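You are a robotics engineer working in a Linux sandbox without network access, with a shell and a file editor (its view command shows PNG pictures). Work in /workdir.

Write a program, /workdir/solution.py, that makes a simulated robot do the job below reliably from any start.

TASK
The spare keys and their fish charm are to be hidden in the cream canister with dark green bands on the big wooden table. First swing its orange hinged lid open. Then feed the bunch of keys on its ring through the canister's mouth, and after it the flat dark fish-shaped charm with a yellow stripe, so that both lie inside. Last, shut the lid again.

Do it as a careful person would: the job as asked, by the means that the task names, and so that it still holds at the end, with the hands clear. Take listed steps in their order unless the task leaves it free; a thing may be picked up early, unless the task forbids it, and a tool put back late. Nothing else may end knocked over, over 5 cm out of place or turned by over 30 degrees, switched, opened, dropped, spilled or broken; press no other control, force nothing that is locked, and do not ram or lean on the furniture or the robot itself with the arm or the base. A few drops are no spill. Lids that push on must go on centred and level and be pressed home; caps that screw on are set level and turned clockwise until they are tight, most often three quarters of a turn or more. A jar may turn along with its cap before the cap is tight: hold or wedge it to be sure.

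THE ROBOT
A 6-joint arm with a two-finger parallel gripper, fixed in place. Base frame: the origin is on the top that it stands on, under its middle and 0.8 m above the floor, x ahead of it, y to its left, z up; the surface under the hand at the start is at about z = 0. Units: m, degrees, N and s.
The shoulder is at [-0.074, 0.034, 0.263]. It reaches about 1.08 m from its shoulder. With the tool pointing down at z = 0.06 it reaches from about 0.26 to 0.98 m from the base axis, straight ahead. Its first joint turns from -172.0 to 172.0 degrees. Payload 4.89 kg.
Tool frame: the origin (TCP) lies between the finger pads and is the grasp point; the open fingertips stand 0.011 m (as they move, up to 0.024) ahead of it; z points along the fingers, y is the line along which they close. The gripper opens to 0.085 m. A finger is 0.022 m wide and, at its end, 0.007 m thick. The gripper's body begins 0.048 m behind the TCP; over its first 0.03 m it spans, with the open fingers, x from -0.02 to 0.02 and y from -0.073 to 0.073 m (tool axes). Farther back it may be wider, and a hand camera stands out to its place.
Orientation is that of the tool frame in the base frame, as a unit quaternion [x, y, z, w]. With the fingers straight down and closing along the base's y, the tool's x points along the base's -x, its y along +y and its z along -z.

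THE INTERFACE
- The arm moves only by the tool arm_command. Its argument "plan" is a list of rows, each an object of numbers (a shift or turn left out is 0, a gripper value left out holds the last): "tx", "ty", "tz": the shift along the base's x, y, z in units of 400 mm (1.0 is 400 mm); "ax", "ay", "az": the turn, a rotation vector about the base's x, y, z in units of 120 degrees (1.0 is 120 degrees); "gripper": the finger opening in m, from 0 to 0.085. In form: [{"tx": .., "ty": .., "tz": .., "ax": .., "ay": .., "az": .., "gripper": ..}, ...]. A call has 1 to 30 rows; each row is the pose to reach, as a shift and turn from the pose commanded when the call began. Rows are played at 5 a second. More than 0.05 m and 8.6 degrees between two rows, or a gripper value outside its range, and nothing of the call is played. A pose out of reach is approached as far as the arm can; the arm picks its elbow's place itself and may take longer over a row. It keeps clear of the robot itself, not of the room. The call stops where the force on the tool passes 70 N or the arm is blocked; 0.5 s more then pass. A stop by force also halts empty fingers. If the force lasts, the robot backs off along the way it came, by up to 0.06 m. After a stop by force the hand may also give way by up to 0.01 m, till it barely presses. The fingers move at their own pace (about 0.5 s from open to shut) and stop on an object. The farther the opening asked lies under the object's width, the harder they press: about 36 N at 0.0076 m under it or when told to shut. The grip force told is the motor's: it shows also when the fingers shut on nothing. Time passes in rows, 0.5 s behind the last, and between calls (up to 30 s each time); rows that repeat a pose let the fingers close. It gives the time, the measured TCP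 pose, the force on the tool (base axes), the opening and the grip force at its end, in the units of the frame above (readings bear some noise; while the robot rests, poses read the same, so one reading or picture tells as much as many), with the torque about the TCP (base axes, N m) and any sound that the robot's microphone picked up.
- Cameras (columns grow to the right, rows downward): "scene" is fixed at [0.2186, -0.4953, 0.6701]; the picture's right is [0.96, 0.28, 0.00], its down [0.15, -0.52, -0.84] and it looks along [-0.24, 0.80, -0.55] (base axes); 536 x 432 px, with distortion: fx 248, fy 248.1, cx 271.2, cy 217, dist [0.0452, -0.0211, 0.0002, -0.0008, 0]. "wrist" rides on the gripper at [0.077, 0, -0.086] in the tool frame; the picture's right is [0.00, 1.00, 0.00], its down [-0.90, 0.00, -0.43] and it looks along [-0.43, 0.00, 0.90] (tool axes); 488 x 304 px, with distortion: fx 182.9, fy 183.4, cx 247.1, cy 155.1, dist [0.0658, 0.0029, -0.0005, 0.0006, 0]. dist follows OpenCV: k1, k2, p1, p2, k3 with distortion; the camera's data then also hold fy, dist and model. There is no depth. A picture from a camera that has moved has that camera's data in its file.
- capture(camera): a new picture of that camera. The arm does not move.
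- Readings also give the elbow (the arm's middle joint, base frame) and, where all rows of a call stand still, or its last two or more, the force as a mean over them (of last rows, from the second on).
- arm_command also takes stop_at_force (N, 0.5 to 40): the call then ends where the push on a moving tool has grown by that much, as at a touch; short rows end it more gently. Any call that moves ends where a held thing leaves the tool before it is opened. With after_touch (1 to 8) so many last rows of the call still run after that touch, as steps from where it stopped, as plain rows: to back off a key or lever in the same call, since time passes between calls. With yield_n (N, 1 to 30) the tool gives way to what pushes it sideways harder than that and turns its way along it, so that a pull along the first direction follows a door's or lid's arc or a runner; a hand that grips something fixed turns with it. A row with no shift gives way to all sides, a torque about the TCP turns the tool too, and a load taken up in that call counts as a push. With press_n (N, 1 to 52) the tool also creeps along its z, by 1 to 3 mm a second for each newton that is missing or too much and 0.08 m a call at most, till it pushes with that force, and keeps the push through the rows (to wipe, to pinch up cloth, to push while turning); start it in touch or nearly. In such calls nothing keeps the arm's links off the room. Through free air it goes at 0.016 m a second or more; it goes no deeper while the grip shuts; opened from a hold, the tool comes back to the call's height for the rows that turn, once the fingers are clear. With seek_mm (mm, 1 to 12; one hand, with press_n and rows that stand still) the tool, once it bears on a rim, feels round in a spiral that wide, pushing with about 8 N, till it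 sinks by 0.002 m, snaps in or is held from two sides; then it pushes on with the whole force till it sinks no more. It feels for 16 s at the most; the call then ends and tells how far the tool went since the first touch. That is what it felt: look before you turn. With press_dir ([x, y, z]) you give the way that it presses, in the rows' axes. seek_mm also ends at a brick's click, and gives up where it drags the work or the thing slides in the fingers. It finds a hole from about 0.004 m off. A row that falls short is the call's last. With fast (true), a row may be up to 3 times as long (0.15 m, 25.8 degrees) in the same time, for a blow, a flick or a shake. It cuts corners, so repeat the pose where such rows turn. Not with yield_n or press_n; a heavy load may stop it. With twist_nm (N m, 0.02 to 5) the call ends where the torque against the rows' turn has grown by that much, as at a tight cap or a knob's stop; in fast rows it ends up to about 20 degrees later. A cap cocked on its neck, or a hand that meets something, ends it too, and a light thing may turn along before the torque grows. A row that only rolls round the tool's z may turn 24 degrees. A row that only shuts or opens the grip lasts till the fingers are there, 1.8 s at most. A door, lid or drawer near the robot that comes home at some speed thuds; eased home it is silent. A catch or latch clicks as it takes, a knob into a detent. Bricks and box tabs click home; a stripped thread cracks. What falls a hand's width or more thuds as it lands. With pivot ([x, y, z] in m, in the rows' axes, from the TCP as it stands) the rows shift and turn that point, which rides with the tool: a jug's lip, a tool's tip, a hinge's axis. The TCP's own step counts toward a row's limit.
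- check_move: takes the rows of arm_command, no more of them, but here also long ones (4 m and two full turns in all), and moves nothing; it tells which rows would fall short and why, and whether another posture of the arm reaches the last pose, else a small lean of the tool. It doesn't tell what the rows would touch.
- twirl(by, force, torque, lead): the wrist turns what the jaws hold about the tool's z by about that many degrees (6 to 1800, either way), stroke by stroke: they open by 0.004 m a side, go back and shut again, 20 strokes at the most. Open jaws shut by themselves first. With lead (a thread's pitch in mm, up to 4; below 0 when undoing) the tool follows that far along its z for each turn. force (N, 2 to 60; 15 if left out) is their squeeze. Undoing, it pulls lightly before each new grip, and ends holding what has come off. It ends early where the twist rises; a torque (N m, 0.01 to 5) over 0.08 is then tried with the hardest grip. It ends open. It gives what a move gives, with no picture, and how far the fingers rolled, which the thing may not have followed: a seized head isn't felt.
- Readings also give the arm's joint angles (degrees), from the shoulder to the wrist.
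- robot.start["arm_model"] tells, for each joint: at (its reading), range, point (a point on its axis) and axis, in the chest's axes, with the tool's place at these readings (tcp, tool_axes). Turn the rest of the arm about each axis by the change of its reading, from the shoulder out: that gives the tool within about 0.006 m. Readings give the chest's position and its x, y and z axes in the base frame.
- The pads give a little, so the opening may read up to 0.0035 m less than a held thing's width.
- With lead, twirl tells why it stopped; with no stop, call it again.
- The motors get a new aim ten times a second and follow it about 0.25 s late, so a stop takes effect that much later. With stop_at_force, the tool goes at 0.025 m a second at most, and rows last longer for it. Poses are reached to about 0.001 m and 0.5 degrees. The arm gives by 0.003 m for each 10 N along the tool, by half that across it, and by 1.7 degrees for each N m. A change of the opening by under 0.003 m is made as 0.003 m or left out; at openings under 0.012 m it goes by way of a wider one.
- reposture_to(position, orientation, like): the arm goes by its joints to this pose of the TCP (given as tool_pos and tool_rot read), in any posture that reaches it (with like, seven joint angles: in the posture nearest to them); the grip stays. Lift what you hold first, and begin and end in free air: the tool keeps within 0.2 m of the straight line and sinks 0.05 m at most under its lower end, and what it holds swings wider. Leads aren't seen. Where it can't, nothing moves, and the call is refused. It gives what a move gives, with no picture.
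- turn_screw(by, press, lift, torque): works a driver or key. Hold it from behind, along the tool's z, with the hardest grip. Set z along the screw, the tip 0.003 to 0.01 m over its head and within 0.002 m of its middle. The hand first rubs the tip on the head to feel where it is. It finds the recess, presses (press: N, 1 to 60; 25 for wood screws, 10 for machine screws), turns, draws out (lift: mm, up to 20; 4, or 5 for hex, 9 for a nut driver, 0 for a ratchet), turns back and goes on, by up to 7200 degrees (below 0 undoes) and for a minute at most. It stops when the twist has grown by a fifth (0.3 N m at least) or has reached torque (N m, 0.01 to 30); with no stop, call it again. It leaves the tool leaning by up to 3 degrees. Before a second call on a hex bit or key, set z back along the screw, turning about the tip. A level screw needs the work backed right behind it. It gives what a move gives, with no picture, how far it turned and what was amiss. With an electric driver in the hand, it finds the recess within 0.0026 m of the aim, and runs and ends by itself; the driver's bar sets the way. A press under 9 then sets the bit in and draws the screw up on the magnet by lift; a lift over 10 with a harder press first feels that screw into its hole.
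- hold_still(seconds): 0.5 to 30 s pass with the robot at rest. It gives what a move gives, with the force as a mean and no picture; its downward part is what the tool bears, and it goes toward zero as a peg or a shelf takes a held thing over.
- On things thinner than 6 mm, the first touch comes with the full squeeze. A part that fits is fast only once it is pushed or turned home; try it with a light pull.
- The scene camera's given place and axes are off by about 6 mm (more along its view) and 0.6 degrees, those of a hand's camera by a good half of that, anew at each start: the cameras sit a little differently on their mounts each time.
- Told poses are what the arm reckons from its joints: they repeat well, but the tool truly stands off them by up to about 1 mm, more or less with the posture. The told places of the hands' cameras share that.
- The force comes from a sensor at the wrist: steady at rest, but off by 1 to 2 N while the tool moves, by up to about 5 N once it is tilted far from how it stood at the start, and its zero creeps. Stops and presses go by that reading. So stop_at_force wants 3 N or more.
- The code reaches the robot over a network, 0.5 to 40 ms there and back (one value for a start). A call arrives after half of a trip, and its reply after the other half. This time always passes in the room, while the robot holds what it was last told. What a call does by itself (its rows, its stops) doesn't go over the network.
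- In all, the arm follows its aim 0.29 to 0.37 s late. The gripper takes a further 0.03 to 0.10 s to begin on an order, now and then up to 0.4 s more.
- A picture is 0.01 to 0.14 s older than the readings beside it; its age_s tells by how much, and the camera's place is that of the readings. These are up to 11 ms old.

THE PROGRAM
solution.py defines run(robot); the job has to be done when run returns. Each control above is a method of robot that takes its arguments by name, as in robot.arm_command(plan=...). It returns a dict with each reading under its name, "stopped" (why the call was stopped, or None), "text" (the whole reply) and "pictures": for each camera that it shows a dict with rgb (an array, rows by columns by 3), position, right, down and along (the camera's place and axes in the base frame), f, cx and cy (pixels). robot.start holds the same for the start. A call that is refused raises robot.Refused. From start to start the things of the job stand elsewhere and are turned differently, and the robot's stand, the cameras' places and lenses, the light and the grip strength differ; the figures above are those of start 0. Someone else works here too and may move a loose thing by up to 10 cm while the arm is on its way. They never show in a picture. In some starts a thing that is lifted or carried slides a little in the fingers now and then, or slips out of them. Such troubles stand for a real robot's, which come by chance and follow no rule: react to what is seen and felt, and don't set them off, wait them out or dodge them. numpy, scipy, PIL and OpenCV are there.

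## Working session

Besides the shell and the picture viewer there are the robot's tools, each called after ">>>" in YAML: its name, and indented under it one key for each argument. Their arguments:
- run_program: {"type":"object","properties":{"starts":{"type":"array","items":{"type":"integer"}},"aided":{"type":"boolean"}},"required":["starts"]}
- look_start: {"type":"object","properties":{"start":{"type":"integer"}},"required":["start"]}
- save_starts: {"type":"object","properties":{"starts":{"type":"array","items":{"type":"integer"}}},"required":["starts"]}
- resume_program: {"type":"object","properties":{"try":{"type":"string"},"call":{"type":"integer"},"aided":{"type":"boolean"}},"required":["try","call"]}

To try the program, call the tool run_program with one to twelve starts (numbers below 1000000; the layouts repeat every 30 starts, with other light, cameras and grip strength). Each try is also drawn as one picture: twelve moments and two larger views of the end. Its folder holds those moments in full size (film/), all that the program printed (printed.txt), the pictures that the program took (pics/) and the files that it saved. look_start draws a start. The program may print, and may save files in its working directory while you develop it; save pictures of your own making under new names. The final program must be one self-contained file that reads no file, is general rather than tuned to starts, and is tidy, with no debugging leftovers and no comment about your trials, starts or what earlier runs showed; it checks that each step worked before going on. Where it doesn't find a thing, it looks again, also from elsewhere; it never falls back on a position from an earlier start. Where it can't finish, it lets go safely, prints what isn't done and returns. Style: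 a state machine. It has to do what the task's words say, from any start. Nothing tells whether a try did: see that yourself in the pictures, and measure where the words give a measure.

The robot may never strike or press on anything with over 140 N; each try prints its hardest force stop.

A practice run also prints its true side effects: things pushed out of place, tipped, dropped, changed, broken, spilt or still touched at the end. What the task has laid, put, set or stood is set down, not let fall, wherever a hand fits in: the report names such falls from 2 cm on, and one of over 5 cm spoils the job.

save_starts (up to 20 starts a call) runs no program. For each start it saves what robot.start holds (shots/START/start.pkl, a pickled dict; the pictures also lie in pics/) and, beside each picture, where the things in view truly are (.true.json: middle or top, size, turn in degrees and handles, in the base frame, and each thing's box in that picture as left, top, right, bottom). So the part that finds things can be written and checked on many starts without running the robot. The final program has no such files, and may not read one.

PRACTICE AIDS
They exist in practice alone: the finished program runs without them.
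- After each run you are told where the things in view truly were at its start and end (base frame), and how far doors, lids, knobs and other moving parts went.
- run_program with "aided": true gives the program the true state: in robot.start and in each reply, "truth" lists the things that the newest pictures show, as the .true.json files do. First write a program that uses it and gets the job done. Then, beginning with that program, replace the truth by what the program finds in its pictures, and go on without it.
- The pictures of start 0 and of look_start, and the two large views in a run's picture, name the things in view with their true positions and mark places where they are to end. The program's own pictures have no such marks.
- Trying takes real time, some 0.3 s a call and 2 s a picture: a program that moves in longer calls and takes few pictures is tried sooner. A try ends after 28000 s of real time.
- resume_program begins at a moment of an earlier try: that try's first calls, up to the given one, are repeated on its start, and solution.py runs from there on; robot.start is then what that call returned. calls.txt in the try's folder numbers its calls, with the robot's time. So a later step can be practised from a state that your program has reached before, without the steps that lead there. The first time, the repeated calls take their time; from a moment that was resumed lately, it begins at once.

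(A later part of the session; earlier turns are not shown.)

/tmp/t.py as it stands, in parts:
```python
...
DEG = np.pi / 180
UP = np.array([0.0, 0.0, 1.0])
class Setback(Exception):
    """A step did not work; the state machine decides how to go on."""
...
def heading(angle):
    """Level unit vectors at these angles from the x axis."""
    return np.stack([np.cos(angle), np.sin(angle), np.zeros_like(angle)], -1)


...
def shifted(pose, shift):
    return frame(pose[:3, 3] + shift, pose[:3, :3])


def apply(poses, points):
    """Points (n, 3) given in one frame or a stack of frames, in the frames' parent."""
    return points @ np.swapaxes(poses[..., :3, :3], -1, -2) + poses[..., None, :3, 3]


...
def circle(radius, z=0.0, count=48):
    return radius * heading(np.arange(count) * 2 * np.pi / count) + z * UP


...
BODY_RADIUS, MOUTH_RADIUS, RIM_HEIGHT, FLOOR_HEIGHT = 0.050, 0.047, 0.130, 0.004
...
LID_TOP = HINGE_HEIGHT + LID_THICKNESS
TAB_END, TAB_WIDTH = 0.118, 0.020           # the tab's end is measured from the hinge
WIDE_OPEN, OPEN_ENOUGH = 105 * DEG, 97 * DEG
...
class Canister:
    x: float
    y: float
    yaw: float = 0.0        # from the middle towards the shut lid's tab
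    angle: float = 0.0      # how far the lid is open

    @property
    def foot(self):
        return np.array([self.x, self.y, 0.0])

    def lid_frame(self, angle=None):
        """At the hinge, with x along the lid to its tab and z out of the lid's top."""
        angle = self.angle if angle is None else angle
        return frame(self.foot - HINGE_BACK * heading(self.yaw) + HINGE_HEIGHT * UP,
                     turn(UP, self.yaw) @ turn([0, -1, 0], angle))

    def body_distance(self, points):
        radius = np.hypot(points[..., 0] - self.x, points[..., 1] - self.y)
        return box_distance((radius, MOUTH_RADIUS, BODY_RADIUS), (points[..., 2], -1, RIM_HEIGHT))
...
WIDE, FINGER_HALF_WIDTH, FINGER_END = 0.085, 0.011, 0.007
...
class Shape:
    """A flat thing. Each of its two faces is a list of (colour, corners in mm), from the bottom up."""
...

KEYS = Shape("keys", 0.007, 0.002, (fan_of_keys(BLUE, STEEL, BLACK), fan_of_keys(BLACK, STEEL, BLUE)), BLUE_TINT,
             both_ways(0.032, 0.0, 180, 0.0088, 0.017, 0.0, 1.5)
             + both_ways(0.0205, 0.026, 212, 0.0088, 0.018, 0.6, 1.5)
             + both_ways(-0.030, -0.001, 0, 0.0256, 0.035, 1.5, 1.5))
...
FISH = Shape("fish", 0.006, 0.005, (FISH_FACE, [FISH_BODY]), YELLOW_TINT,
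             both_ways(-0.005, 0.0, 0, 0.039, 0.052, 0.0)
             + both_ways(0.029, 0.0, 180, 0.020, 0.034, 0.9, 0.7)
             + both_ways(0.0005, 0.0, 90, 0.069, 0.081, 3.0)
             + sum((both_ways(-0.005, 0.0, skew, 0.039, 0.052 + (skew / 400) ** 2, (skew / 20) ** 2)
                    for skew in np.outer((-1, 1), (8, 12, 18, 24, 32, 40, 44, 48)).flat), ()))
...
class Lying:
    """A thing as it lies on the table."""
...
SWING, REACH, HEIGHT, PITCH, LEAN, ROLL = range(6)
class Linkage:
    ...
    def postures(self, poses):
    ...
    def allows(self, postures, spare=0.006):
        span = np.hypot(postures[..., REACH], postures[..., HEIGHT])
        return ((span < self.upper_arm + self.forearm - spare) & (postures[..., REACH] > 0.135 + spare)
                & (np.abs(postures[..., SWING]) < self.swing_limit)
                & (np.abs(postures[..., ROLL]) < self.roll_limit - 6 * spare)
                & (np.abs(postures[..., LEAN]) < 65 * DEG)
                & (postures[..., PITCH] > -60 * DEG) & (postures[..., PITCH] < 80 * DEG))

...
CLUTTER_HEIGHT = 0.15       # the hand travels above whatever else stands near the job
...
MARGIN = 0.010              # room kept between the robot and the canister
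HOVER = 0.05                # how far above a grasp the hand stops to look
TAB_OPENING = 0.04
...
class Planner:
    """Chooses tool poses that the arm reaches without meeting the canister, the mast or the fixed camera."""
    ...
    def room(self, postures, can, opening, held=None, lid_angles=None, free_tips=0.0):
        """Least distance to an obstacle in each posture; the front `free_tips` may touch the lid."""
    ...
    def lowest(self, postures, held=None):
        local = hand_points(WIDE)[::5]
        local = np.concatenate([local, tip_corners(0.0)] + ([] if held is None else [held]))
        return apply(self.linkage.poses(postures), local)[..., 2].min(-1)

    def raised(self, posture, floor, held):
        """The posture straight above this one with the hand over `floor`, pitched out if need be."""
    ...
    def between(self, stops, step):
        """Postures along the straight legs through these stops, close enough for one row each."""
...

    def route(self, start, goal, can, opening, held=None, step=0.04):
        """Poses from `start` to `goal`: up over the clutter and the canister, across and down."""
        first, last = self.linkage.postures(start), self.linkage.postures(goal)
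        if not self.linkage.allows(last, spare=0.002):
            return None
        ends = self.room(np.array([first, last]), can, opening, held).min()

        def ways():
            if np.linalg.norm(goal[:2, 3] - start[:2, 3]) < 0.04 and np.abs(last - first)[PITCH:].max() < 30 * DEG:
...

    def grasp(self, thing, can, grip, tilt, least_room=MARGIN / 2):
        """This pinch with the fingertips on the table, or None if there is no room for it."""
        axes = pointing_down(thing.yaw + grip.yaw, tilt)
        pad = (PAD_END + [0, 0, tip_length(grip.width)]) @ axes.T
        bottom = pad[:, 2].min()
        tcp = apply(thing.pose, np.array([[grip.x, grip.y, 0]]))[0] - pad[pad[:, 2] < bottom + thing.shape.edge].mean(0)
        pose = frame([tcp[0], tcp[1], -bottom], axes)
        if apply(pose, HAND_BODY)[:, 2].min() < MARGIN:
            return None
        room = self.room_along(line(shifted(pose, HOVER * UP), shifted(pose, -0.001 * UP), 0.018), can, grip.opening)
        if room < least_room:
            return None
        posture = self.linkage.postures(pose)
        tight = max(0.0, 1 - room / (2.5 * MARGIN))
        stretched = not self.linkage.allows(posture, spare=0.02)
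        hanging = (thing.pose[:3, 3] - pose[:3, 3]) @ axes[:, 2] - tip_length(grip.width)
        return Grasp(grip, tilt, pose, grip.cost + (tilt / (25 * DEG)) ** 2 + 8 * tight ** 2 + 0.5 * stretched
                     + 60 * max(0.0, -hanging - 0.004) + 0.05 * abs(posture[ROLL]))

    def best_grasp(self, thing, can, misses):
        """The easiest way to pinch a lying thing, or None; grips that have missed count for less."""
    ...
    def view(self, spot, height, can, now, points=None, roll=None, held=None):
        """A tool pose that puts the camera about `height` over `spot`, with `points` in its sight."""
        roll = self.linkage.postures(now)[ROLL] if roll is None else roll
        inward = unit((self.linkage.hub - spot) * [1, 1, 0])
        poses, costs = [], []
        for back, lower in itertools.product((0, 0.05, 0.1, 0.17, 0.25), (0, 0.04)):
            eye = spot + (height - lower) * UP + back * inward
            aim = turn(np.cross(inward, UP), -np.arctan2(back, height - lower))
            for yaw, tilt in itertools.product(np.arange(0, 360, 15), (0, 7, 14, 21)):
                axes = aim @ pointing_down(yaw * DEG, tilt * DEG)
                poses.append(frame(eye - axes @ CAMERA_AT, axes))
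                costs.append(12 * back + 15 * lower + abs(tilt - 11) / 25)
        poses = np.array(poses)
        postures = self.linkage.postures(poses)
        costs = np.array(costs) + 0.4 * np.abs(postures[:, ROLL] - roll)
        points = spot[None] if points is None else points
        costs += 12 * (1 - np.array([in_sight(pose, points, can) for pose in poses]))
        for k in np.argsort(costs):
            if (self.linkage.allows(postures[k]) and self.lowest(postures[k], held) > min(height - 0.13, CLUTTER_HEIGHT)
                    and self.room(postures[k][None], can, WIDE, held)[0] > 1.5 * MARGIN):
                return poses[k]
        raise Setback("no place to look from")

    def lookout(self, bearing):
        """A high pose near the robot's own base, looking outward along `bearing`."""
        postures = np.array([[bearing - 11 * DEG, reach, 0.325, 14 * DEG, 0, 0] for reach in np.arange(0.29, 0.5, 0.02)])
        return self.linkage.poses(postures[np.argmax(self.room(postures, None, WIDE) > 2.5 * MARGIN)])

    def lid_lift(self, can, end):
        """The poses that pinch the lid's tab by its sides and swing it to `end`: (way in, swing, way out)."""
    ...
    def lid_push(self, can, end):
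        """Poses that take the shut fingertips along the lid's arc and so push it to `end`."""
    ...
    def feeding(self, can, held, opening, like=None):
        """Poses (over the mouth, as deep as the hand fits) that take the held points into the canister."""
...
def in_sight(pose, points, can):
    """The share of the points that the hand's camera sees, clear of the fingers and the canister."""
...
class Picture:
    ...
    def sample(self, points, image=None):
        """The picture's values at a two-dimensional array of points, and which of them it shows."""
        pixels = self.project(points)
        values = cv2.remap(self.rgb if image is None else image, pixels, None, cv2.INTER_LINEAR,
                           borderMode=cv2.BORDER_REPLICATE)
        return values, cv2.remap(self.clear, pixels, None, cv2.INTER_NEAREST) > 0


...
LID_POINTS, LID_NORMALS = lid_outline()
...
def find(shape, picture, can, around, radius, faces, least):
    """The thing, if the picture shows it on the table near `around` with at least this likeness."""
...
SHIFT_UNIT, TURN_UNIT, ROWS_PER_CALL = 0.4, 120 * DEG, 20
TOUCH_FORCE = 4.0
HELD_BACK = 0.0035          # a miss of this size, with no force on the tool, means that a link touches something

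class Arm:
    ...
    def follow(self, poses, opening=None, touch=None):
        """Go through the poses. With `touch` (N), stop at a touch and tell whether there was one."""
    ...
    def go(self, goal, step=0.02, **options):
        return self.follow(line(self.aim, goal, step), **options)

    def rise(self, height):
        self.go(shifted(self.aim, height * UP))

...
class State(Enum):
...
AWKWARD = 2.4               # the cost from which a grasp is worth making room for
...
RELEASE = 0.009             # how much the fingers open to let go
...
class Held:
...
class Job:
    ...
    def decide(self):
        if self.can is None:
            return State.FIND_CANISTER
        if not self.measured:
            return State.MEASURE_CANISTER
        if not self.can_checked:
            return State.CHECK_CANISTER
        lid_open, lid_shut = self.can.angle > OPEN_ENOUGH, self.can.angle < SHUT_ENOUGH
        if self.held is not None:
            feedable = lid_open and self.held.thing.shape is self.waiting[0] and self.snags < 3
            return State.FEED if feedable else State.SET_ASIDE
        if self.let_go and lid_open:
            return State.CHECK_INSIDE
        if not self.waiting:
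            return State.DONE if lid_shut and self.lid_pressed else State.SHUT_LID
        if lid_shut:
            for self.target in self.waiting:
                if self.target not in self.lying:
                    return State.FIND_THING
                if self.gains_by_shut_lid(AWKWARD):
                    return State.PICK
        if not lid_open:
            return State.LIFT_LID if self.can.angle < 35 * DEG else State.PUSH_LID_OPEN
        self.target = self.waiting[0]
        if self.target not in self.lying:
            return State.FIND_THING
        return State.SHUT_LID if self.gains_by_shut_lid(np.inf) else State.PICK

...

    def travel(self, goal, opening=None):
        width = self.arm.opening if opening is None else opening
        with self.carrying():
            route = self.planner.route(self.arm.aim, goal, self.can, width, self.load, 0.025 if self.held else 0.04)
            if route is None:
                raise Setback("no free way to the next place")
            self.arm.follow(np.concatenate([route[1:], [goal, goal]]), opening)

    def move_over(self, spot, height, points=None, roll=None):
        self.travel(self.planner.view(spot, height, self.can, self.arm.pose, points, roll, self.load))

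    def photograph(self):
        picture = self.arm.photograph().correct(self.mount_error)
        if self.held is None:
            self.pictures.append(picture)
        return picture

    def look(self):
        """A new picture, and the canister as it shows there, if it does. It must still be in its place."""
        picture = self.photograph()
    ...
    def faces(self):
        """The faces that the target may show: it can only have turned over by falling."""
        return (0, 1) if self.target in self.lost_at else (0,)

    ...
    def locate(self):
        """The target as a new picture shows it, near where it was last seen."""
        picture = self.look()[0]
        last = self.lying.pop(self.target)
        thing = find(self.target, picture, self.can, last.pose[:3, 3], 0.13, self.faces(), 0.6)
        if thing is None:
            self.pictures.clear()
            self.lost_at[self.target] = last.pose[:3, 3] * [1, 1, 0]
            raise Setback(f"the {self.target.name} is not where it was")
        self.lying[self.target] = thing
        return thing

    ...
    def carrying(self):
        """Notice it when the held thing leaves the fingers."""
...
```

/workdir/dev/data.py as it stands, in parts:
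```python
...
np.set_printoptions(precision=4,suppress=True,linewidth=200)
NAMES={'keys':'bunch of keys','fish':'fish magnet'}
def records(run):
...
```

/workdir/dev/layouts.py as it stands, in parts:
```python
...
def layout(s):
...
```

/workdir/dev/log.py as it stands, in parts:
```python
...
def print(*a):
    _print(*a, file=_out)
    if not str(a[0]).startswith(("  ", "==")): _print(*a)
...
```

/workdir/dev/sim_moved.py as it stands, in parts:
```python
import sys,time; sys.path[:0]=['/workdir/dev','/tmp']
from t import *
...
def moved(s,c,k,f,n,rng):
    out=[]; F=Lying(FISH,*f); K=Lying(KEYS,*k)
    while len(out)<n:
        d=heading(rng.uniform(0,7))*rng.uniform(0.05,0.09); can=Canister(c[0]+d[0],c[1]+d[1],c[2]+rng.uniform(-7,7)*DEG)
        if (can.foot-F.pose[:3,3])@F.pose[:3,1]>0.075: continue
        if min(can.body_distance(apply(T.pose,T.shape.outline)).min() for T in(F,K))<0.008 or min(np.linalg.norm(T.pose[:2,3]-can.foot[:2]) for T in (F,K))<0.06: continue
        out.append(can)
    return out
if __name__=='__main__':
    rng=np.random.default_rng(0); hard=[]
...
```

```bash
cd /workdir; python3 - <<'E'
p='src/30_plan.py'; s=open(p).read()
old=s[s.index("    def route("):s.index("    def grasp(")]
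new='''    def ways(self, first, last, held):
        """Lists of stops between two postures, each with the room that it should keep; the plainest first."""
        start, goal = self.linkage.poses(np.array([first, last]))[:, :2, 3]
        for need in (2 * MARGIN, MARGIN / 2):
            if np.linalg.norm(goal - start) < 0.04 and np.abs(last - first)[PITCH:].max() < 30 * DEG:
                yield [first, last], need
            for floor in np.arange(CLUTTER_HEIGHT, 0.32, 0.03):
                yield [first, self.raised(first, floor, held), self.raised(last, floor, held), last], need
        dice = np.random.default_rng(0)
        for _ in range(150):
            floor = dice.uniform(0.2, 0.3)
            leave, arrive = [end + dice.normal(size=6) * [0.06, 0.03, 0, 0.15, 0.15, 0] * dice.integers(2)
                             + [0, 0, 0.02, 0, 0, 0] for end in (first, last)]
            yield [first, leave, self.raised(leave, floor, held), self.raised(arrive, floor, held), arrive, last], need

    def route(self, start, goal, can, opening, held=None, step=0.04):
        """Postures from `start` to `goal`: up over the clutter and the canister, across and down."""
        ends = self.linkage.postures(np.array([start, goal]))
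        leaving, arriving = self.room(ends, can, opening, held) - 0.002
        bottom = self.lowest(ends, held).min() - 0.01

        def is_free(leg, least):
            samples = self.between(leg, 0.012)
            return (self.linkage.allows(samples, spare=0.0).all() and self.lowest(samples, held).min() > bottom
                    and all(self.room(samples[k::3], can, opening, held).min(initial=1) > least for k in range(3)))

        if self.linkage.allows(ends[1], spare=0.002) and arriving > 0:
            for stops, need in self.ways(*ends, held):
                half = len(stops) // 2 - 1
                limits = [leaving] * half + [need if half else min(leaving, arriving)] + [arriving] * half
                if (all(stop is not None for stop in stops)
                        and all(is_free(stops[k:k + 2], min(need, limit)) for k, limit in enumerate(limits))):
                    return self.between(stops, step)
        raise Setback("there is no free way to the next place")

    def could_meet(self, postures, can, opening, held):
        """In which postures the robot would be in the canister's way if someone were to shift it."""
        if can is None:
            return np.zeros(len(postures), bool)
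        return (self.room(postures, can, opening, held) < 0.1) & (self.lowest(postures, held) < can.height + 0.01)

'''
s=s.replace(old,new)
s=s.replace('''            if (self.linkage.allows(postures[k]) and self.lowest(postures[k], held) > min(height - 0.13, CLUTTER_HEIGHT)
                    and self.room(postures[k][None], can, WIDE, held)[0] > 1.5 * MARGIN):
''','''            if (self.linkage.allows(postures[k]) and self.lowest(postures[k], held) > min(height - 0.13, CLUTTER_HEIGHT)
                    and all(self.room(postures[[k]], can, opening, held)[0] > 2 * MARGIN for opening in (0.0, WIDE))):
''')
open(p,'w').write(s)

p='src/10_models.py'; s=open(p).read()
s=s.replace('''    def lid_frame(self, angle=None):''','''    @property
    def height(self):
        return LID_TOP + TAB_END * np.sin(self.angle)

    def lid_frame(self, angle=None):''')
open(p,'w').write(s)

p='src/15_things.py'; s=open(p).read()
s=s.replace('Shape("keys", 0.007, 0.002, (fan','Shape("bunch of keys", 0.007, 0.002,\n             (fan')
open(p,'w').write(s)

p='src/60_arm.py'; s=open(p).read()
s=s.replace('''    def rise(self, height):''','''    def retrace(self, poses):
        """Go back a little along poses that the tool has been following."""
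        here = np.abs(poses - self.pose).max((1, 2)).argmin()
        for pose in poses[max(here - 2, 0):max(here, 1)][::-1]:
            self.go(pose)

    def rise(self, height):''')
open(p,'w').write(s)

p='src/70_job.py'; s=open(p).read()
old=s[s.index("    def travel("):s.index("    def move_over(")]
new='''    def travel(self, goal, opening=None):
        """Go to `goal` by a free way; where the canister could be met, slowly and ready to stop."""
        width = self.arm.opening if opening is None else opening
        route = self.planner.route(self.arm.aim, goal, self.can, width, self.load, 0.025 if self.held else 0.04)
        route = np.concatenate([route, route[[-1, -1]]])
        poses = self.planner.linkage.poses(route)
        near = self.planner.could_meet(route, self.can, width, self.load)[1:]
        wary = near & (np.diff(poses[:, 2, 3]) < 0.005)
        try:
            with self.carrying():
                for leg in np.split(np.arange(len(wary)), np.flatnonzero(np.diff(wary)) + 1):
                    if self.arm.follow(poses[leg + 1], opening, WARY_FORCE if wary[leg[0]] else None):
                        raise Setback("the hand met something on its way")
        except Setback:
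            self.can_checked = False
            self.arm.retrace(poses)
            raise

'''
s=s.replace(old,new)
s=s.replace('''        if lid_shut:
            for self.target''','''        if lid_shut and self.setbacks_in_a_row[State.FIND_THING] < 4:
            for self.target''')
s=s.replace('''        thing = find(self.target, picture, self.can, last.pose[:3, 3], 0.13, self.faces(), 0.6)
        if thing is None:
''','''        thing = find(self.target, picture, self.can, last.pose[:3, 3], 0.13, self.faces(), 0.6)
        if thing is None and picture.sample(apply(last.pose, self.target.outline)[None])[1].mean() < 0.6:
            thing = last
        if thing is None:
''')
s=s.replace('"""The target as a new picture shows it, near where it was last seen."""','"""The target as a new picture shows it near where it was last seen, unless the fingers hide it."""')
open(p,'w').write(s)
p='src/60_arm.py'; s=open(p).read()
s=s.replace("TOUCH_FORCE = 4.0\n","TOUCH_FORCE, WARY_FORCE = 4.0, 7.0\n")
open(p,'w').write(s)
p='dev/data.py'; s=open(p).read()
s=s.replace("NAMES={'keys':'bunch of keys',","NAMES={'bunch of keys':'bunch of keys',")
open(p,'w').write(s)
E
dev/build.sh log; cat > dev/sim3.py <<'E'
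# dry run of the whole motion plan (no perception) on nominal and displaced layouts
import sys,time; sys.path[:0]=['/workdir/dev','/tmp']
from t import *
from layouts import layout
from sim_moved import moved
from multiprocessing import Pool
def job(P,start,can,K,F):
    pose=start; out=[]; slow=[0]
    def travel(name,goal,c,op,held=None):
        nonlocal pose
        try:
            r=P.route(pose,goal,c,op,held); T=P.linkage.poses(r)
            w=P.could_meet(r,c,op,held)[1:]&(np.diff(T[:,2,3])<0.005); slow[0]+=(np.linalg.norm(np.diff(T[:,:3,3],axis=0),axis=1)*w).sum()/0.025
        except Setback: out.append('ROUTE '+name+' %.3f %.3f'%tuple(P.room(P.linkage.postures(np.array([pose,goal])),c,op,held)))
        pose=goal
    def pick(T,c):
        g=P.best_grasp(T,c,Counter())
        if g is None or g.cost>8: return None
        sp=T.pose[:3,3]; v=P.view(sp,0.22,c,pose,sp+circle(0.05,count=8),P.linkage.postures(g.pose)[ROLL])
        vis=in_sight(v,apply(T.pose,T.shape.outline),c)
        if vis<0.9: out.append('VIS %s %.1f'%(T.shape.name,vis))
        travel('view',v,c,0.0); travel('hover',shifted(g.pose,HOVER*UP),c,g.grip.opening); return g
    try:
        top=can.foot+LID_TOP*UP
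        for side in (1,-1): travel('measure',P.view(top,0.18,can,pose,top+circle(0.06,count=12),side*np.pi/2),can,WIDE)
        op=replace(can,angle=WIDE_OPEN)
        g=P.best_grasp(F,op,Counter())
        if g is None or g.cost>AWKWARD:
            g=pick(F,can)
            if g: travel('aside',shifted(pose,-0.1*heading(np.arctan2(F.y,F.x)-0.9)),can,0.039,Held(F,g.pose,0.039).points) if 0 else None
        b,sw,a=P.lid_lift(can,60*DEG); travel('tab',b,can,TAB_OPENING); pose=a
        c=replace(can,angle=60*DEG); path=P.lid_push(c,WIDE_OPEN); travel('push',path[0],c,0.0); pose=shifted(path[-1],0.03*heading(can.yaw)+0.01*UP)
        top=can.foot+RIM_HEIGHT*UP; pts=np.concatenate([top+circle(0.055,count=8),apply(op.lid_frame(),LID_POINTS[::12])])
        travel('check',P.view(top,0.24,op,pose,pts),op,0.0)
        for T in (K,F):
            g=pick(T,op)
            if g is None: continue
            h=Held(T,g.pose,g.grip.width)
            try: over,deep=P.feeding(op,h.points,h.width+RELEASE)
            except Setback: out.append('NOFEED %s %s %.0f'%(T.shape.name,g.grip,g.tilt/DEG)); continue
            travel('over',over,op,h.width,h.points); travel('inside',P.view(top,0.17,op,pose),op,h.width+RELEASE)
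        path=P.lid_push(op,6*DEG); travel('shut',path[0],op,0.0); pose=shifted(path[-1],0.02*UP)
        travel('last',P.view(top,0.18,replace(can,angle=6*DEG),pose,top+circle(0.055,count=8)),replace(can,angle=6*DEG),0.0)
    except Setback as e: out.append(str(e))
    return out,slow[0]
def one(s):
    rng=np.random.default_rng(s); d,c,k,f=layout(s); P=Planner(d); K,F=Lying(KEYS,*k),Lying(FISH,*f)
    for i,can in enumerate([Canister(*c)]+moved(s,c,k,f,int(sys.argv[1]),rng)):
        out,slow=job(P,P.lookout(np.arctan2(can.y,can.x)),can,K,F)
        if out or (i==0 and s%5==0): print(s,i,'slow %.0f'%slow,out,flush=True)
if __name__=='__main__': Pool(2).map(one,range(30),1)
E
time OMP_NUM_THREADS=1 python3 dev/sim3.py 3
```

```text
1626 solution.py
0 0 slow 47 []
3 0 slow 48 ['NOFEED fish Grip(x=0.0005, y=0.0, yaw=4.71238898038469, width=0.069, opening=0.081, cost=3.0) 24']
2 1 slow 56 ['NOFEED fish Grip(x=0.0005, y=0.0, yaw=4.71238898038469, width=0.069, opening=0.081, cost=3.0) 33']
3 1 slow 44 ['NOFEED fish Grip(x=0.0005, y=0.0, yaw=4.71238898038469, width=0.069, opening=0.081, cost=3.0) 27']
3 2 slow 45 ['NOFEED fish Grip(x=0.0005, y=0.0, yaw=4.71238898038469, width=0.069, opening=0.081, cost=3.0) 12']
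5 0 slow 31 []
4 1 slow 44 ['NOFEED fish Grip(x=0.0005, y=0.0, yaw=4.71238898038469, width=0.069, opening=0.081, cost=3.0) 12']
4 3 slow 46 ['NOFEED fish Grip(x=0.0005, y=0.0, yaw=4.71238898038469, width=0.069, opening=0.081, cost=3.0) 12']
10 0 slow 62 []
15 0 slow 55 []
17 0 slow 38 ['NOFEED fish Grip(x=0.0005, y=0.0, yaw=4.71238898038469, width=0.069, opening=0.081, cost=3.0) 18']
16 1 slow 57 ['VIS fish 0.6']
20 0 slow 48 []
22 3 slow 54 ['NOFEED fish Grip(x=0.0005, y=0.0, yaw=4.71238898038469, width=0.069, opening=0.081, cost=3.0) 33']
24 0 slow 51 ['NOFEED fish Grip(x=0.0005, y=0.0, yaw=1.5707963267948966, width=0.069, opening=0.081, cost=3.0) -15']
24 1 slow 56 ['NOFEED fish Grip(x=0.0005, y=0.0, yaw=1.5707963267948966, width=0.069, opening=0.081, cost=3.0) -15']
25 0 slow 27 []
real	3m50.741s
user	6m36.190s
sys	0m52.822s
```

```bash
cd /workdir; ls; ls src dev; wc -l src/*; cat dev/build.sh
```

```text
__pycache__
dev
pics
runs
shots
solution.py
src
start0
survey.py
dev:
base.py
brief.py
build.sh
cal.pkl
data.py
exp1.py
exp_slip.py
hard.pkl
layouts.py
log.py
mont.py
ref_fish.npy
ref_keys.npy
sim2.py
sim3.py
sim_moved.py
test_can.py
test_find.py
test_fit.py
truth.py
verify.py
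vis.py

src:
00_head.py
10_models.py
15_things.py
20_kin.py
30_plan.py
40_picture.py
45_cansight.py
50_sight.py
60_arm.py
70_job.py
   91 src/00_head.py
  108 src/10_models.py
   88 src/15_things.py
   86 src/20_kin.py
  271 src/30_plan.py
   73 src/40_picture.py
  168 src/45_cansight.py
  131 src/50_sight.py
   72 src/60_arm.py
  463 src/70_job.py
 1551 total
#!/bin/bash
# usage: build.sh [log] [truth] ...
cd /workdir; cat src/[0-9]*.py > /tmp/t.py; cp /tmp/t.py solution.py
for x in "$@"; do cat dev/$x.py >> solution.py; done
python3 -m py_compile solution.py && wc -l solution.py
```

```bash
cd /workdir; cat src/70_job*
```

```text
# ------------------------------------------------------------------------------------- the job

class State(Enum):
    FIND_CANISTER = auto()
    MEASURE_CANISTER = auto()
    CHECK_CANISTER = auto()
    FIND_THING = auto()
    LIFT_LID = auto()
    PUSH_LID_OPEN = auto()
    PICK = auto()
    SET_ASIDE = auto()
    FEED = auto()
    CHECK_INSIDE = auto()
    SHUT_LID = auto()
    DONE = auto()


MOST_VISITS = 18            # of any one state
AWKWARD = 2.4               # the cost from which a grasp is worth making room for
TAB_SWING, SHUT_ENOUGH = 60 * DEG, 5 * DEG
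RELEASE = 0.009             # how much the fingers open to let go
SURVEY = [(-0.2, 0), (0.16, 0), (-0.36, 0), (0, -0.16), (0, 0.16), (-0.22, -0.18), (-0.22, 0.18), (0.25, -0.12),
          (0.25, 0.12)]     # places to look at, (beyond, to the left of) the canister as the robot sees it


@dataclass(frozen=True, eq=False)
class Held:
    thing: Lying            # as it lay when it was pinched
    pose: np.ndarray        # of the tool at that moment
    width: float

    @property
    def points(self):
        return apply(np.linalg.inv(self.pose) @ self.thing.pose, self.thing.shape.outline)

    def slid(self, shift):
        return replace(self, thing=replace(self.thing, x=self.thing.x + shift[0], y=self.thing.y + shift[1]))


class Job:
    """Each state does one step and notes what came of it; `decide` picks the next from these notes."""

    def __init__(self, robot):
        self.arm = Arm(robot)
        self.planner = Planner(robot.start)
        shots = robot.start["pictures"]
        self.start_pictures = [Picture(shots["wrist"], self.arm.pose, self.arm.opening), Picture(shots["scene"])]
        self.pictures = []          # taken since anything was last moved
        self.mount_error = np.zeros(3)
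        self.bearings = []          # along which the canister is still to be looked for
        self.survey = itertools.cycle(SURVEY)
        self.can = None
        self.measured = False
        self.can_checked = True
        self.lid_pressed = False
        self.floor = None           # how the canister's floor looked when the last thing had arrived
        self.waiting = [KEYS, FISH]
        self.target = None
        self.lying = {}
        self.lost_at = {}
        self.held = None
        self.let_go = False         # something may have arrived in the canister
        self.snags = 0              # how often the held thing has caught on the rim
        self.bad_spots = []
        self.misses = Counter()
        self.times_set_aside = Counter()
        self.visits = Counter()
        self.setbacks_in_a_row = Counter()

    def run(self):
        state = State.FIND_CANISTER
        while state is not State.DONE and self.visits[state] < MOST_VISITS:
            self.visits[state] += 1
            try:
                getattr(self, state.name.lower())()
                self.setbacks_in_a_row[state] = 0
            except Setback as setback:
                self.setbacks_in_a_row[state] += 1
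                print(f"{state.name}: {setback}")
            state = self.decide()
        self.finish(state)

    def decide(self):
        if self.can is None:
            return State.FIND_CANISTER
        if not self.measured:
            return State.MEASURE_CANISTER
        if not self.can_checked:
            return State.CHECK_CANISTER
        lid_open, lid_shut = self.can.angle > OPEN_ENOUGH, self.can.angle < SHUT_ENOUGH
        if self.held is not None:
            feedable = lid_open and self.held.thing.shape is self.waiting[0] and self.snags < 3
            return State.FEED if feedable else State.SET_ASIDE
        if self.let_go and lid_open:
            return State.CHECK_INSIDE
        if not self.waiting:
            return State.DONE if lid_shut and self.lid_pressed else State.SHUT_LID
        if lid_shut and self.setbacks_in_a_row[State.FIND_THING] < 4:
            for self.target in self.waiting:
                if self.target not in self.lying:
                    return State.FIND_THING
                if self.gains_by_shut_lid(AWKWARD):
                    return State.PICK
        if not lid_open:
            return State.LIFT_LID if self.can.angle < 35 * DEG else State.PUSH_LID_OPEN
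        self.target = self.waiting[0]
        if self.target not in self.lying:
            return State.FIND_THING
        return State.SHUT_LID if self.gains_by_shut_lid(np.inf) else State.PICK

    def gains_by_shut_lid(self, limit):
        """Whether the open lid makes the target's grasp cost `limit` or more, and the shut lid does not."""
        def cost(angle):
            grasp = self.planner.best_grasp(self.lying[self.target], replace(self.can, angle=angle), self.misses)
            return grasp.cost if grasp else np.inf

        when_open = cost(max(self.can.angle, WIDE_OPEN))
        return when_open >= limit and self.times_set_aside[self.target] < 3 and cost(0.0) < when_open - 1.5

    # ---- moving and looking

    @property
    def load(self):
        return None if self.held is None else self.held.points

    def travel(self, goal, opening=None):
        """Go to `goal` by a free way; where the canister could be met, slowly and ready to stop."""
        width = self.arm.opening if opening is None else opening
        route = self.planner.route(self.arm.aim, goal, self.can, width, self.load, 0.025 if self.held else 0.04)
        route = np.concatenate([route, route[[-1, -1]]])
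        poses = self.planner.linkage.poses(route)
        near = self.planner.could_meet(route, self.can, width, self.load)[1:]
        wary = near & (np.diff(poses[:, 2, 3]) < 0.005)
        try:
            with self.carrying():
                for leg in np.split(np.arange(len(wary)), np.flatnonzero(np.diff(wary)) + 1):
                    if self.arm.follow(poses[leg + 1], opening, WARY_FORCE if wary[leg[0]] else None):
                        raise Setback("the hand met something on its way")
        except Setback:
            self.can_checked = False
            self.arm.retrace(poses)
            raise

    def move_over(self, spot, height, points=None, roll=None):
        self.travel(self.planner.view(spot, height, self.can, self.arm.pose, points, roll, self.load))

    def photograph(self):
        picture = self.arm.photograph().correct(self.mount_error)
        if self.held is None:
            self.pictures.append(picture)
        return picture

    def look(self):
        """A new picture, and the canister as it shows there, if it does. It must still be in its place."""
        picture = self.photograph()
        seen = follow_canister(picture, self.can)
        if np.linalg.norm(seen.foot - self.can.foot) > 0.008 if seen else canister_is_missing(picture, self.can):
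            self.can, self.can_checked = seen or self.can, False
            raise Setback("the canister is not where it was")
        return picture, seen

    def bearing(self, point):
        x, y = point[:2] - self.planner.linkage.hub[:2]
        return np.arctan2(y, x)

    def table_views(self, first=None):
        """The pictures at hand, then new ones: of the spot `first` and of the next places round the canister."""
        yield from self.pictures[::-1]
        outward = heading(self.bearing(self.can.foot))
        spots = (self.can.foot + beyond * outward + aside * np.cross(UP, outward)
                 for beyond, aside in itertools.islice(self.survey, 3))
        for spot in itertools.chain([] if first is None else [first], spots):
            self.move_over(spot, 0.32, spot + circle(0.12, count=8))
            yield self.look()[0]

    # ---- the canister

    def find_canister(self):
        here = self.bearing(self.arm.pose[:3, 3])
        self.bearings += [self.bearing(can.foot) for can in map(spot_canister, self.start_pictures) if can]
        self.start_pictures = []
        self.bearings = self.bearings or sorted(np.arange(-105, 126, 33) * DEG, key=lambda way: abs(way - here))
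        self.travel(self.planner.lookout(self.bearings.pop(0)), WIDE)
        self.can = spot_canister(self.photograph())

    def measure_canister(self):
        """Look at the shut lid from two opposite sides, which also shows how the camera sits."""
        top = self.can.foot + LID_TOP * UP
        roll = np.copysign(np.pi / 2, self.planner.linkage.postures(self.arm.pose)[ROLL])
        found = None
        try:
            pair = []
            for side in (1, -1):
                self.move_over(top, 0.18, top + circle(0.06, count=12), side * roll)
                pair.append(self.photograph())
            found = measure_shut_canister(pair, self.can)
        finally:
            self.can, self.mount_error = found or (None, self.mount_error)
        if found is None:
            raise Setback("the two views do not show one canister")
        self.measured = True
        for picture in self.pictures:
            picture.correct(self.mount_error)

    def check_canister(self):
        """See from above where the canister stands and how far its lid is open."""
        doubt = self.setbacks_in_a_row[State.CHECK_CANISTER]
        top = self.can.foot + RIM_HEIGHT * UP
        points = np.concatenate([top + circle(0.055, count=8), apply(self.can.lid_frame(), LID_POINTS[::12])])
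        height = (0.18 if self.can.angle < 20 * DEG else 0.24) + 0.05 * min(doubt, 2)
        self.move_over(top + 0.04 * (doubt > 1) * heading(2.0 * doubt), height, points, np.sin(doubt) if doubt else None)
        seen = survey_canister(self.photograph(), self.can)
        if seen is None:
            raise Setback("the canister does not show clearly")
        if np.linalg.norm(seen.foot - self.can.foot) > 0.015:
            self.can = replace(seen, yaw=self.can.yaw)
            raise Setback("the canister has to be looked at in its new place")
        self.can, self.can_checked = seen, True

    def lift_lid(self):
        """Pinch the tab and swing the lid up until the fingertips fit under it."""
        self.travel(self.planner.lid_lift(self.can, TAB_SWING)[0], TAB_OPENING)
        picture, seen = self.look()
        if seen:
            self.can = snap([picture], replace(seen, angle=self.can.angle), (3, 0))[0]
        before, swing, _ = self.planner.lid_lift(self.can, TAB_SWING)
        if np.abs(before - self.arm.aim)[:3, :3].max() > 0.1:
            self.travel(before)
        self.can_checked = self.lid_pressed = False
        self.arm.go(before)
        try:
            self.arm.go(swing[0], 0.005, touch=TOUCH_FORCE)
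            if np.linalg.norm(self.arm.pose[:3, 3] - swing[0, :3, 3]) > 0.003:
                raise Setback("a finger met the lid")
            self.arm.set_fingers(TAB_WIDTH - 0.003)
            if abs(self.arm.opening - TAB_WIDTH) > 0.002:
                raise Setback("the fingers missed the tab")
            self.arm.follow(swing[1:])
            self.can = replace(self.can, angle=TAB_SWING)
            self.can_checked = abs(self.arm.opening - TAB_WIDTH) < 0.002
        finally:
            self.arm.set_fingers(TAB_OPENING)
            self.arm.go(shifted(self.arm.pose, -0.045 * self.arm.pose[:3, 2]))

    def begin_push(self, end):
        """Bring the shut fingertips next to the lid; gives the rest of the way that pushes it to `end`."""
        path = self.planner.lid_push(self.can, end)
        self.travel(path[0], 0.0)
        self.look()
        self.can_checked = False
        try:
            if self.arm.go(path[1], 0.005, touch=TOUCH_FORCE):
                raise Setback("the fingers came down on the lid")
            self.look()
        except Setback:
            self.arm.go(path[0])
            raise
        self.can = replace(self.can, angle=end)
        return path[2:]

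    def push_lid_open(self):
        path = self.begin_push(WIDE_OPEN)
        try:
            self.arm.follow(path, touch=6.0)
        finally:
            self.arm.go(shifted(self.arm.pose, 0.03 * heading(self.can.yaw) + 0.01 * UP))

    def shut_lid(self):
        """Push the lid over from behind, then press it down until it bears on the rim."""
        path = self.begin_push(6 * DEG)
        try:
            if not self.arm.follow(path, touch=8.0):
                touched = self.arm.go(shifted(self.arm.pose, -0.016 * UP), 0.001, touch=5.0)
                gap = apply(self.arm.pose, tip_corners(0.0))[:, 2].min() - LID_TOP
                self.lid_pressed = touched and abs(gap) < 0.004
        finally:
            self.arm.rise(0.03)

    # ---- the keys and the fish

    def faces(self):
        """The faces that the target may show: it can only have turned over by falling."""
        return (0, 1) if self.target in self.lost_at else (0,)

    def find_thing(self):
        for picture in self.table_views(self.lost_at.get(self.target)):
            thing = find(self.target, picture, self.can, self.can.foot, 0.52, self.faces(), 0.5)
            if thing:
                self.lying[self.target] = thing
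                return
        self.pictures.clear()
        raise Setback(f"the {self.target.name} cannot be found")

    def locate(self):
        """The target as a new picture shows it near where it was last seen, unless the fingers hide it."""
        picture = self.look()[0]
        last = self.lying.pop(self.target)
        thing = find(self.target, picture, self.can, last.pose[:3, 3], 0.13, self.faces(), 0.6)
        if thing is None and picture.sample(apply(last.pose, self.target.outline)[None])[1].mean() < 0.6:
            thing = last
        if thing is None:
            self.pictures.clear()
            self.lost_at[self.target] = last.pose[:3, 3] * [1, 1, 0]
            raise Setback(f"the {self.target.name} is not where it was")
        self.lying[self.target] = thing
        return thing

    def pick(self):
        thing = self.lying[self.target]
        spot = thing.pose[:3, 3]
        grasp = self.planner.best_grasp(thing, self.can, self.misses)
        roll = self.planner.linkage.postures(grasp.pose)[ROLL] if grasp else None
        self.move_over(spot, 0.22, spot + circle(0.05, count=8), roll)
        thing = self.locate()
        grasp = self.planner.best_grasp(thing, self.can, self.misses)
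        if grasp is None:
            raise Setback(f"there is no room to take the {self.target.name}")
        self.travel(shifted(grasp.pose, HOVER * UP), grasp.grip.opening)
        seen = self.locate()
        if np.hypot(seen.x - thing.x, seen.y - thing.y) > 0.012 or abs(wrap(seen.yaw - thing.yaw)) > 15 * DEG:
            raise Setback(f"the {self.target.name} did not stay in place")
        for change in (0, -3, 3):
            corrected = self.planner.grasp(seen, self.can, grasp.grip, grasp.tilt + change * DEG, MARGIN / 4)
            if corrected:
                return self.pinch(seen, corrected)
        self.misses[grasp.grip] += 1
        raise Setback(f"there is no room to take the {self.target.name} this way")

    def pinch(self, thing, grasp):
        """Feel for the table with the open fingers, shut them just above it and lift."""
        grip = grasp.grip
        growth = (tip_length(grip.width) - tip_length(grip.opening)) * np.cos(grasp.tilt)
        on_table = shifted(grasp.pose, -growth * UP)
        self.arm.go(shifted(on_table, 0.035 * UP))
        try:
            touched = (self.arm.go(shifted(on_table, 0.009 * UP), 0.004, touch=TOUCH_FORCE)
                       or self.arm.go(shifted(on_table, -0.005 * UP), 0.001, touch=TOUCH_FORCE))
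            high = self.arm.pose[2, 3] - on_table[2, 3]
            if not touched or high > 0.0028:
                raise Setback("the fingers did not come down on the table")
            self.arm.go(shifted(grasp.pose, (high + 0.0006) * UP))
            self.arm.set_fingers(0.0)
            if not grip.width - 0.004 < self.arm.opening < grip.opening - 0.002:
                raise Setback(f"the fingers missed the {thing.shape.name}")
        except Setback:
            self.misses[grip] += 1
            self.pictures.clear()
            self.arm.go(shifted(self.arm.pose, 0.002 * UP), opening=grip.opening)
            self.arm.rise(HOVER)
            raise
        self.held, self.snags = Held(thing, self.arm.pose, self.arm.opening), 0
        del self.lying[thing.shape]
        with self.carrying():
            self.arm.go(shifted(self.arm.pose, HOVER * UP), 0.01)

    @contextmanager
    def carrying(self):
        """Notice it when the held thing leaves the fingers."""
        try:
            yield
        finally:
            if self.held is not None and self.arm.opening < 0.004:
                shape, self.held = self.held.thing.shape, None
                self.lost_at[shape] = self.arm.pose[:3, 3] * [1, 1, 0]
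                self.pictures.clear()
                if np.linalg.norm(self.lost_at[shape] - self.can.foot) < 0.1 and self.arm.pose[2, 3] > RIM_HEIGHT / 2:
                    self.let_go, self.can_checked = shape is self.waiting[0], False
                raise Setback(f"the {shape.name} slipped out of the fingers")

    def set_aside(self):
        """Lay the held thing on bare table where the open lid will not be in the way."""
        thing, pose = self.free_place()
        self.travel(shifted(pose, HOVER * UP))
        with self.carrying():
            touched = (self.arm.go(shifted(pose, 0.007 * UP), 0.005, touch=TOUCH_FORCE)
                       or self.arm.go(shifted(pose, -0.006 * UP), 0.001, touch=TOUCH_FORCE))
            if not touched or self.arm.pose[2, 3] > pose[2, 3] + 0.015:
                self.bad_spots.append(thing.pose[:3, 3])
                self.arm.go(shifted(pose, HOVER * UP))
                raise Setback("the table is not free there")
        self.lying[thing.shape] = thing
        self.times_set_aside[thing.shape] += 1
        self.release()
        self.arm.rise(HOVER)

    def release(self):
        width, self.held = self.held.width, None
        self.pictures.clear()
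        self.arm.set_fingers(min(width + RELEASE, WIDE))

    def free_place(self):
        """How the held thing could lie nearby and be easy to take, and the tool's pose to lay it so."""
        held = self.held
        lay = held.thing.pose[:3, 3]
        open_can = replace(self.can, angle=WIDE_OPEN)
        outward = heading(self.bearing(self.can.foot))
        for picture in self.table_views():
            spots = [spot for spot in bare_table(picture, self.can, 0.06)
                     if np.linalg.norm(spot - self.can.foot) > 0.15
                     and all(np.linalg.norm(spot - bad) > 0.06 for bad in self.bad_spots)]
            for spot in sorted(spots, key=lambda spot: np.linalg.norm(spot - lay) + 0.5 * spot @ outward)[:24:3]:
                thing = replace(held.thing, x=spot[0], y=spot[1])
                pose = shifted(held.pose, thing.pose[:3, 3] - lay)
                if self.planner.room_along(line(shifted(pose, HOVER * UP), pose, 0.02), self.can, held.width + RELEASE) > 2 * MARGIN:
                    grasp = self.planner.best_grasp(thing, open_can, self.misses)
                    if grasp and grasp.cost < AWKWARD / 2:
                        return thing, pose
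        raise Setback("there is no free place on the table")

    def feed(self):
        """Take the held thing through the mouth as deep as the hand fits, and let go of it there."""
        held = self.held
        opening = held.width + RELEASE
        over, _ = self.planner.feeding(self.can, held.points, opening)
        self.travel(over)
        picture, seen = self.look()
        self.can = replace(self.can, x=seen.x, y=seen.y) if seen else self.can
        slide = mark_shift(held.thing, picture, picture.tool @ np.linalg.inv(held.pose), 0.035)
        along = unit(held.pose[:3, 0] * [1, 1, 0])
        held = held.slid(along * ((0.0 if slide is None else slide @ along) + (0, 0.007, -0.007)[self.snags]))
        self.snags += 1
        over, deep = self.planner.feeding(self.can, held.points, opening, over)
        self.travel(over)
        with self.carrying():
            try:
                self.arm.go(deep, 0.004, touch=3.0)
                if apply(self.arm.pose, held.points)[:, 2].mean() > RIM_HEIGHT - 0.012:
                    raise Setback(f"the {held.thing.shape.name} caught on the rim")
                self.look()
            except Setback:
                self.arm.go(over, 0.01)
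                raise
        self.lost_at[held.thing.shape] = self.can.foot
        self.let_go = True
        self.release()
        self.arm.go(over)

    def check_inside(self):
        self.move_over(self.can.foot + RIM_HEIGHT * UP, 0.17)
        picture, seen = self.look()
        floor = canister_floor(picture, seen or self.can)
        self.let_go = False
        if not has_arrived(self.waiting[0], floor, self.floor):
            raise Setback(f"the {self.waiting[0].name} did not arrive")
        self.floor = floor
        self.waiting.pop(0)

    def finish(self, state):
        """Leave the hand empty and clear, and tell what is not done."""
        with suppress(Setback):
            if self.held is not None:
                self.travel(shifted(self.held.pose, HOVER * UP))
                self.arm.go(self.held.pose, 0.004, touch=TOUCH_FORCE)
                self.release()
        with suppress(Setback):
            self.arm.rise(0.03)
        if state is not State.DONE:
            left = [f"the {shape.name} into the canister" for shape in self.waiting]
            print(f"Gave up at {state.name}. Not done: {', '.join(left + ['the lid shut over them'])}.")


def run(robot):
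    Job(robot).run()
```

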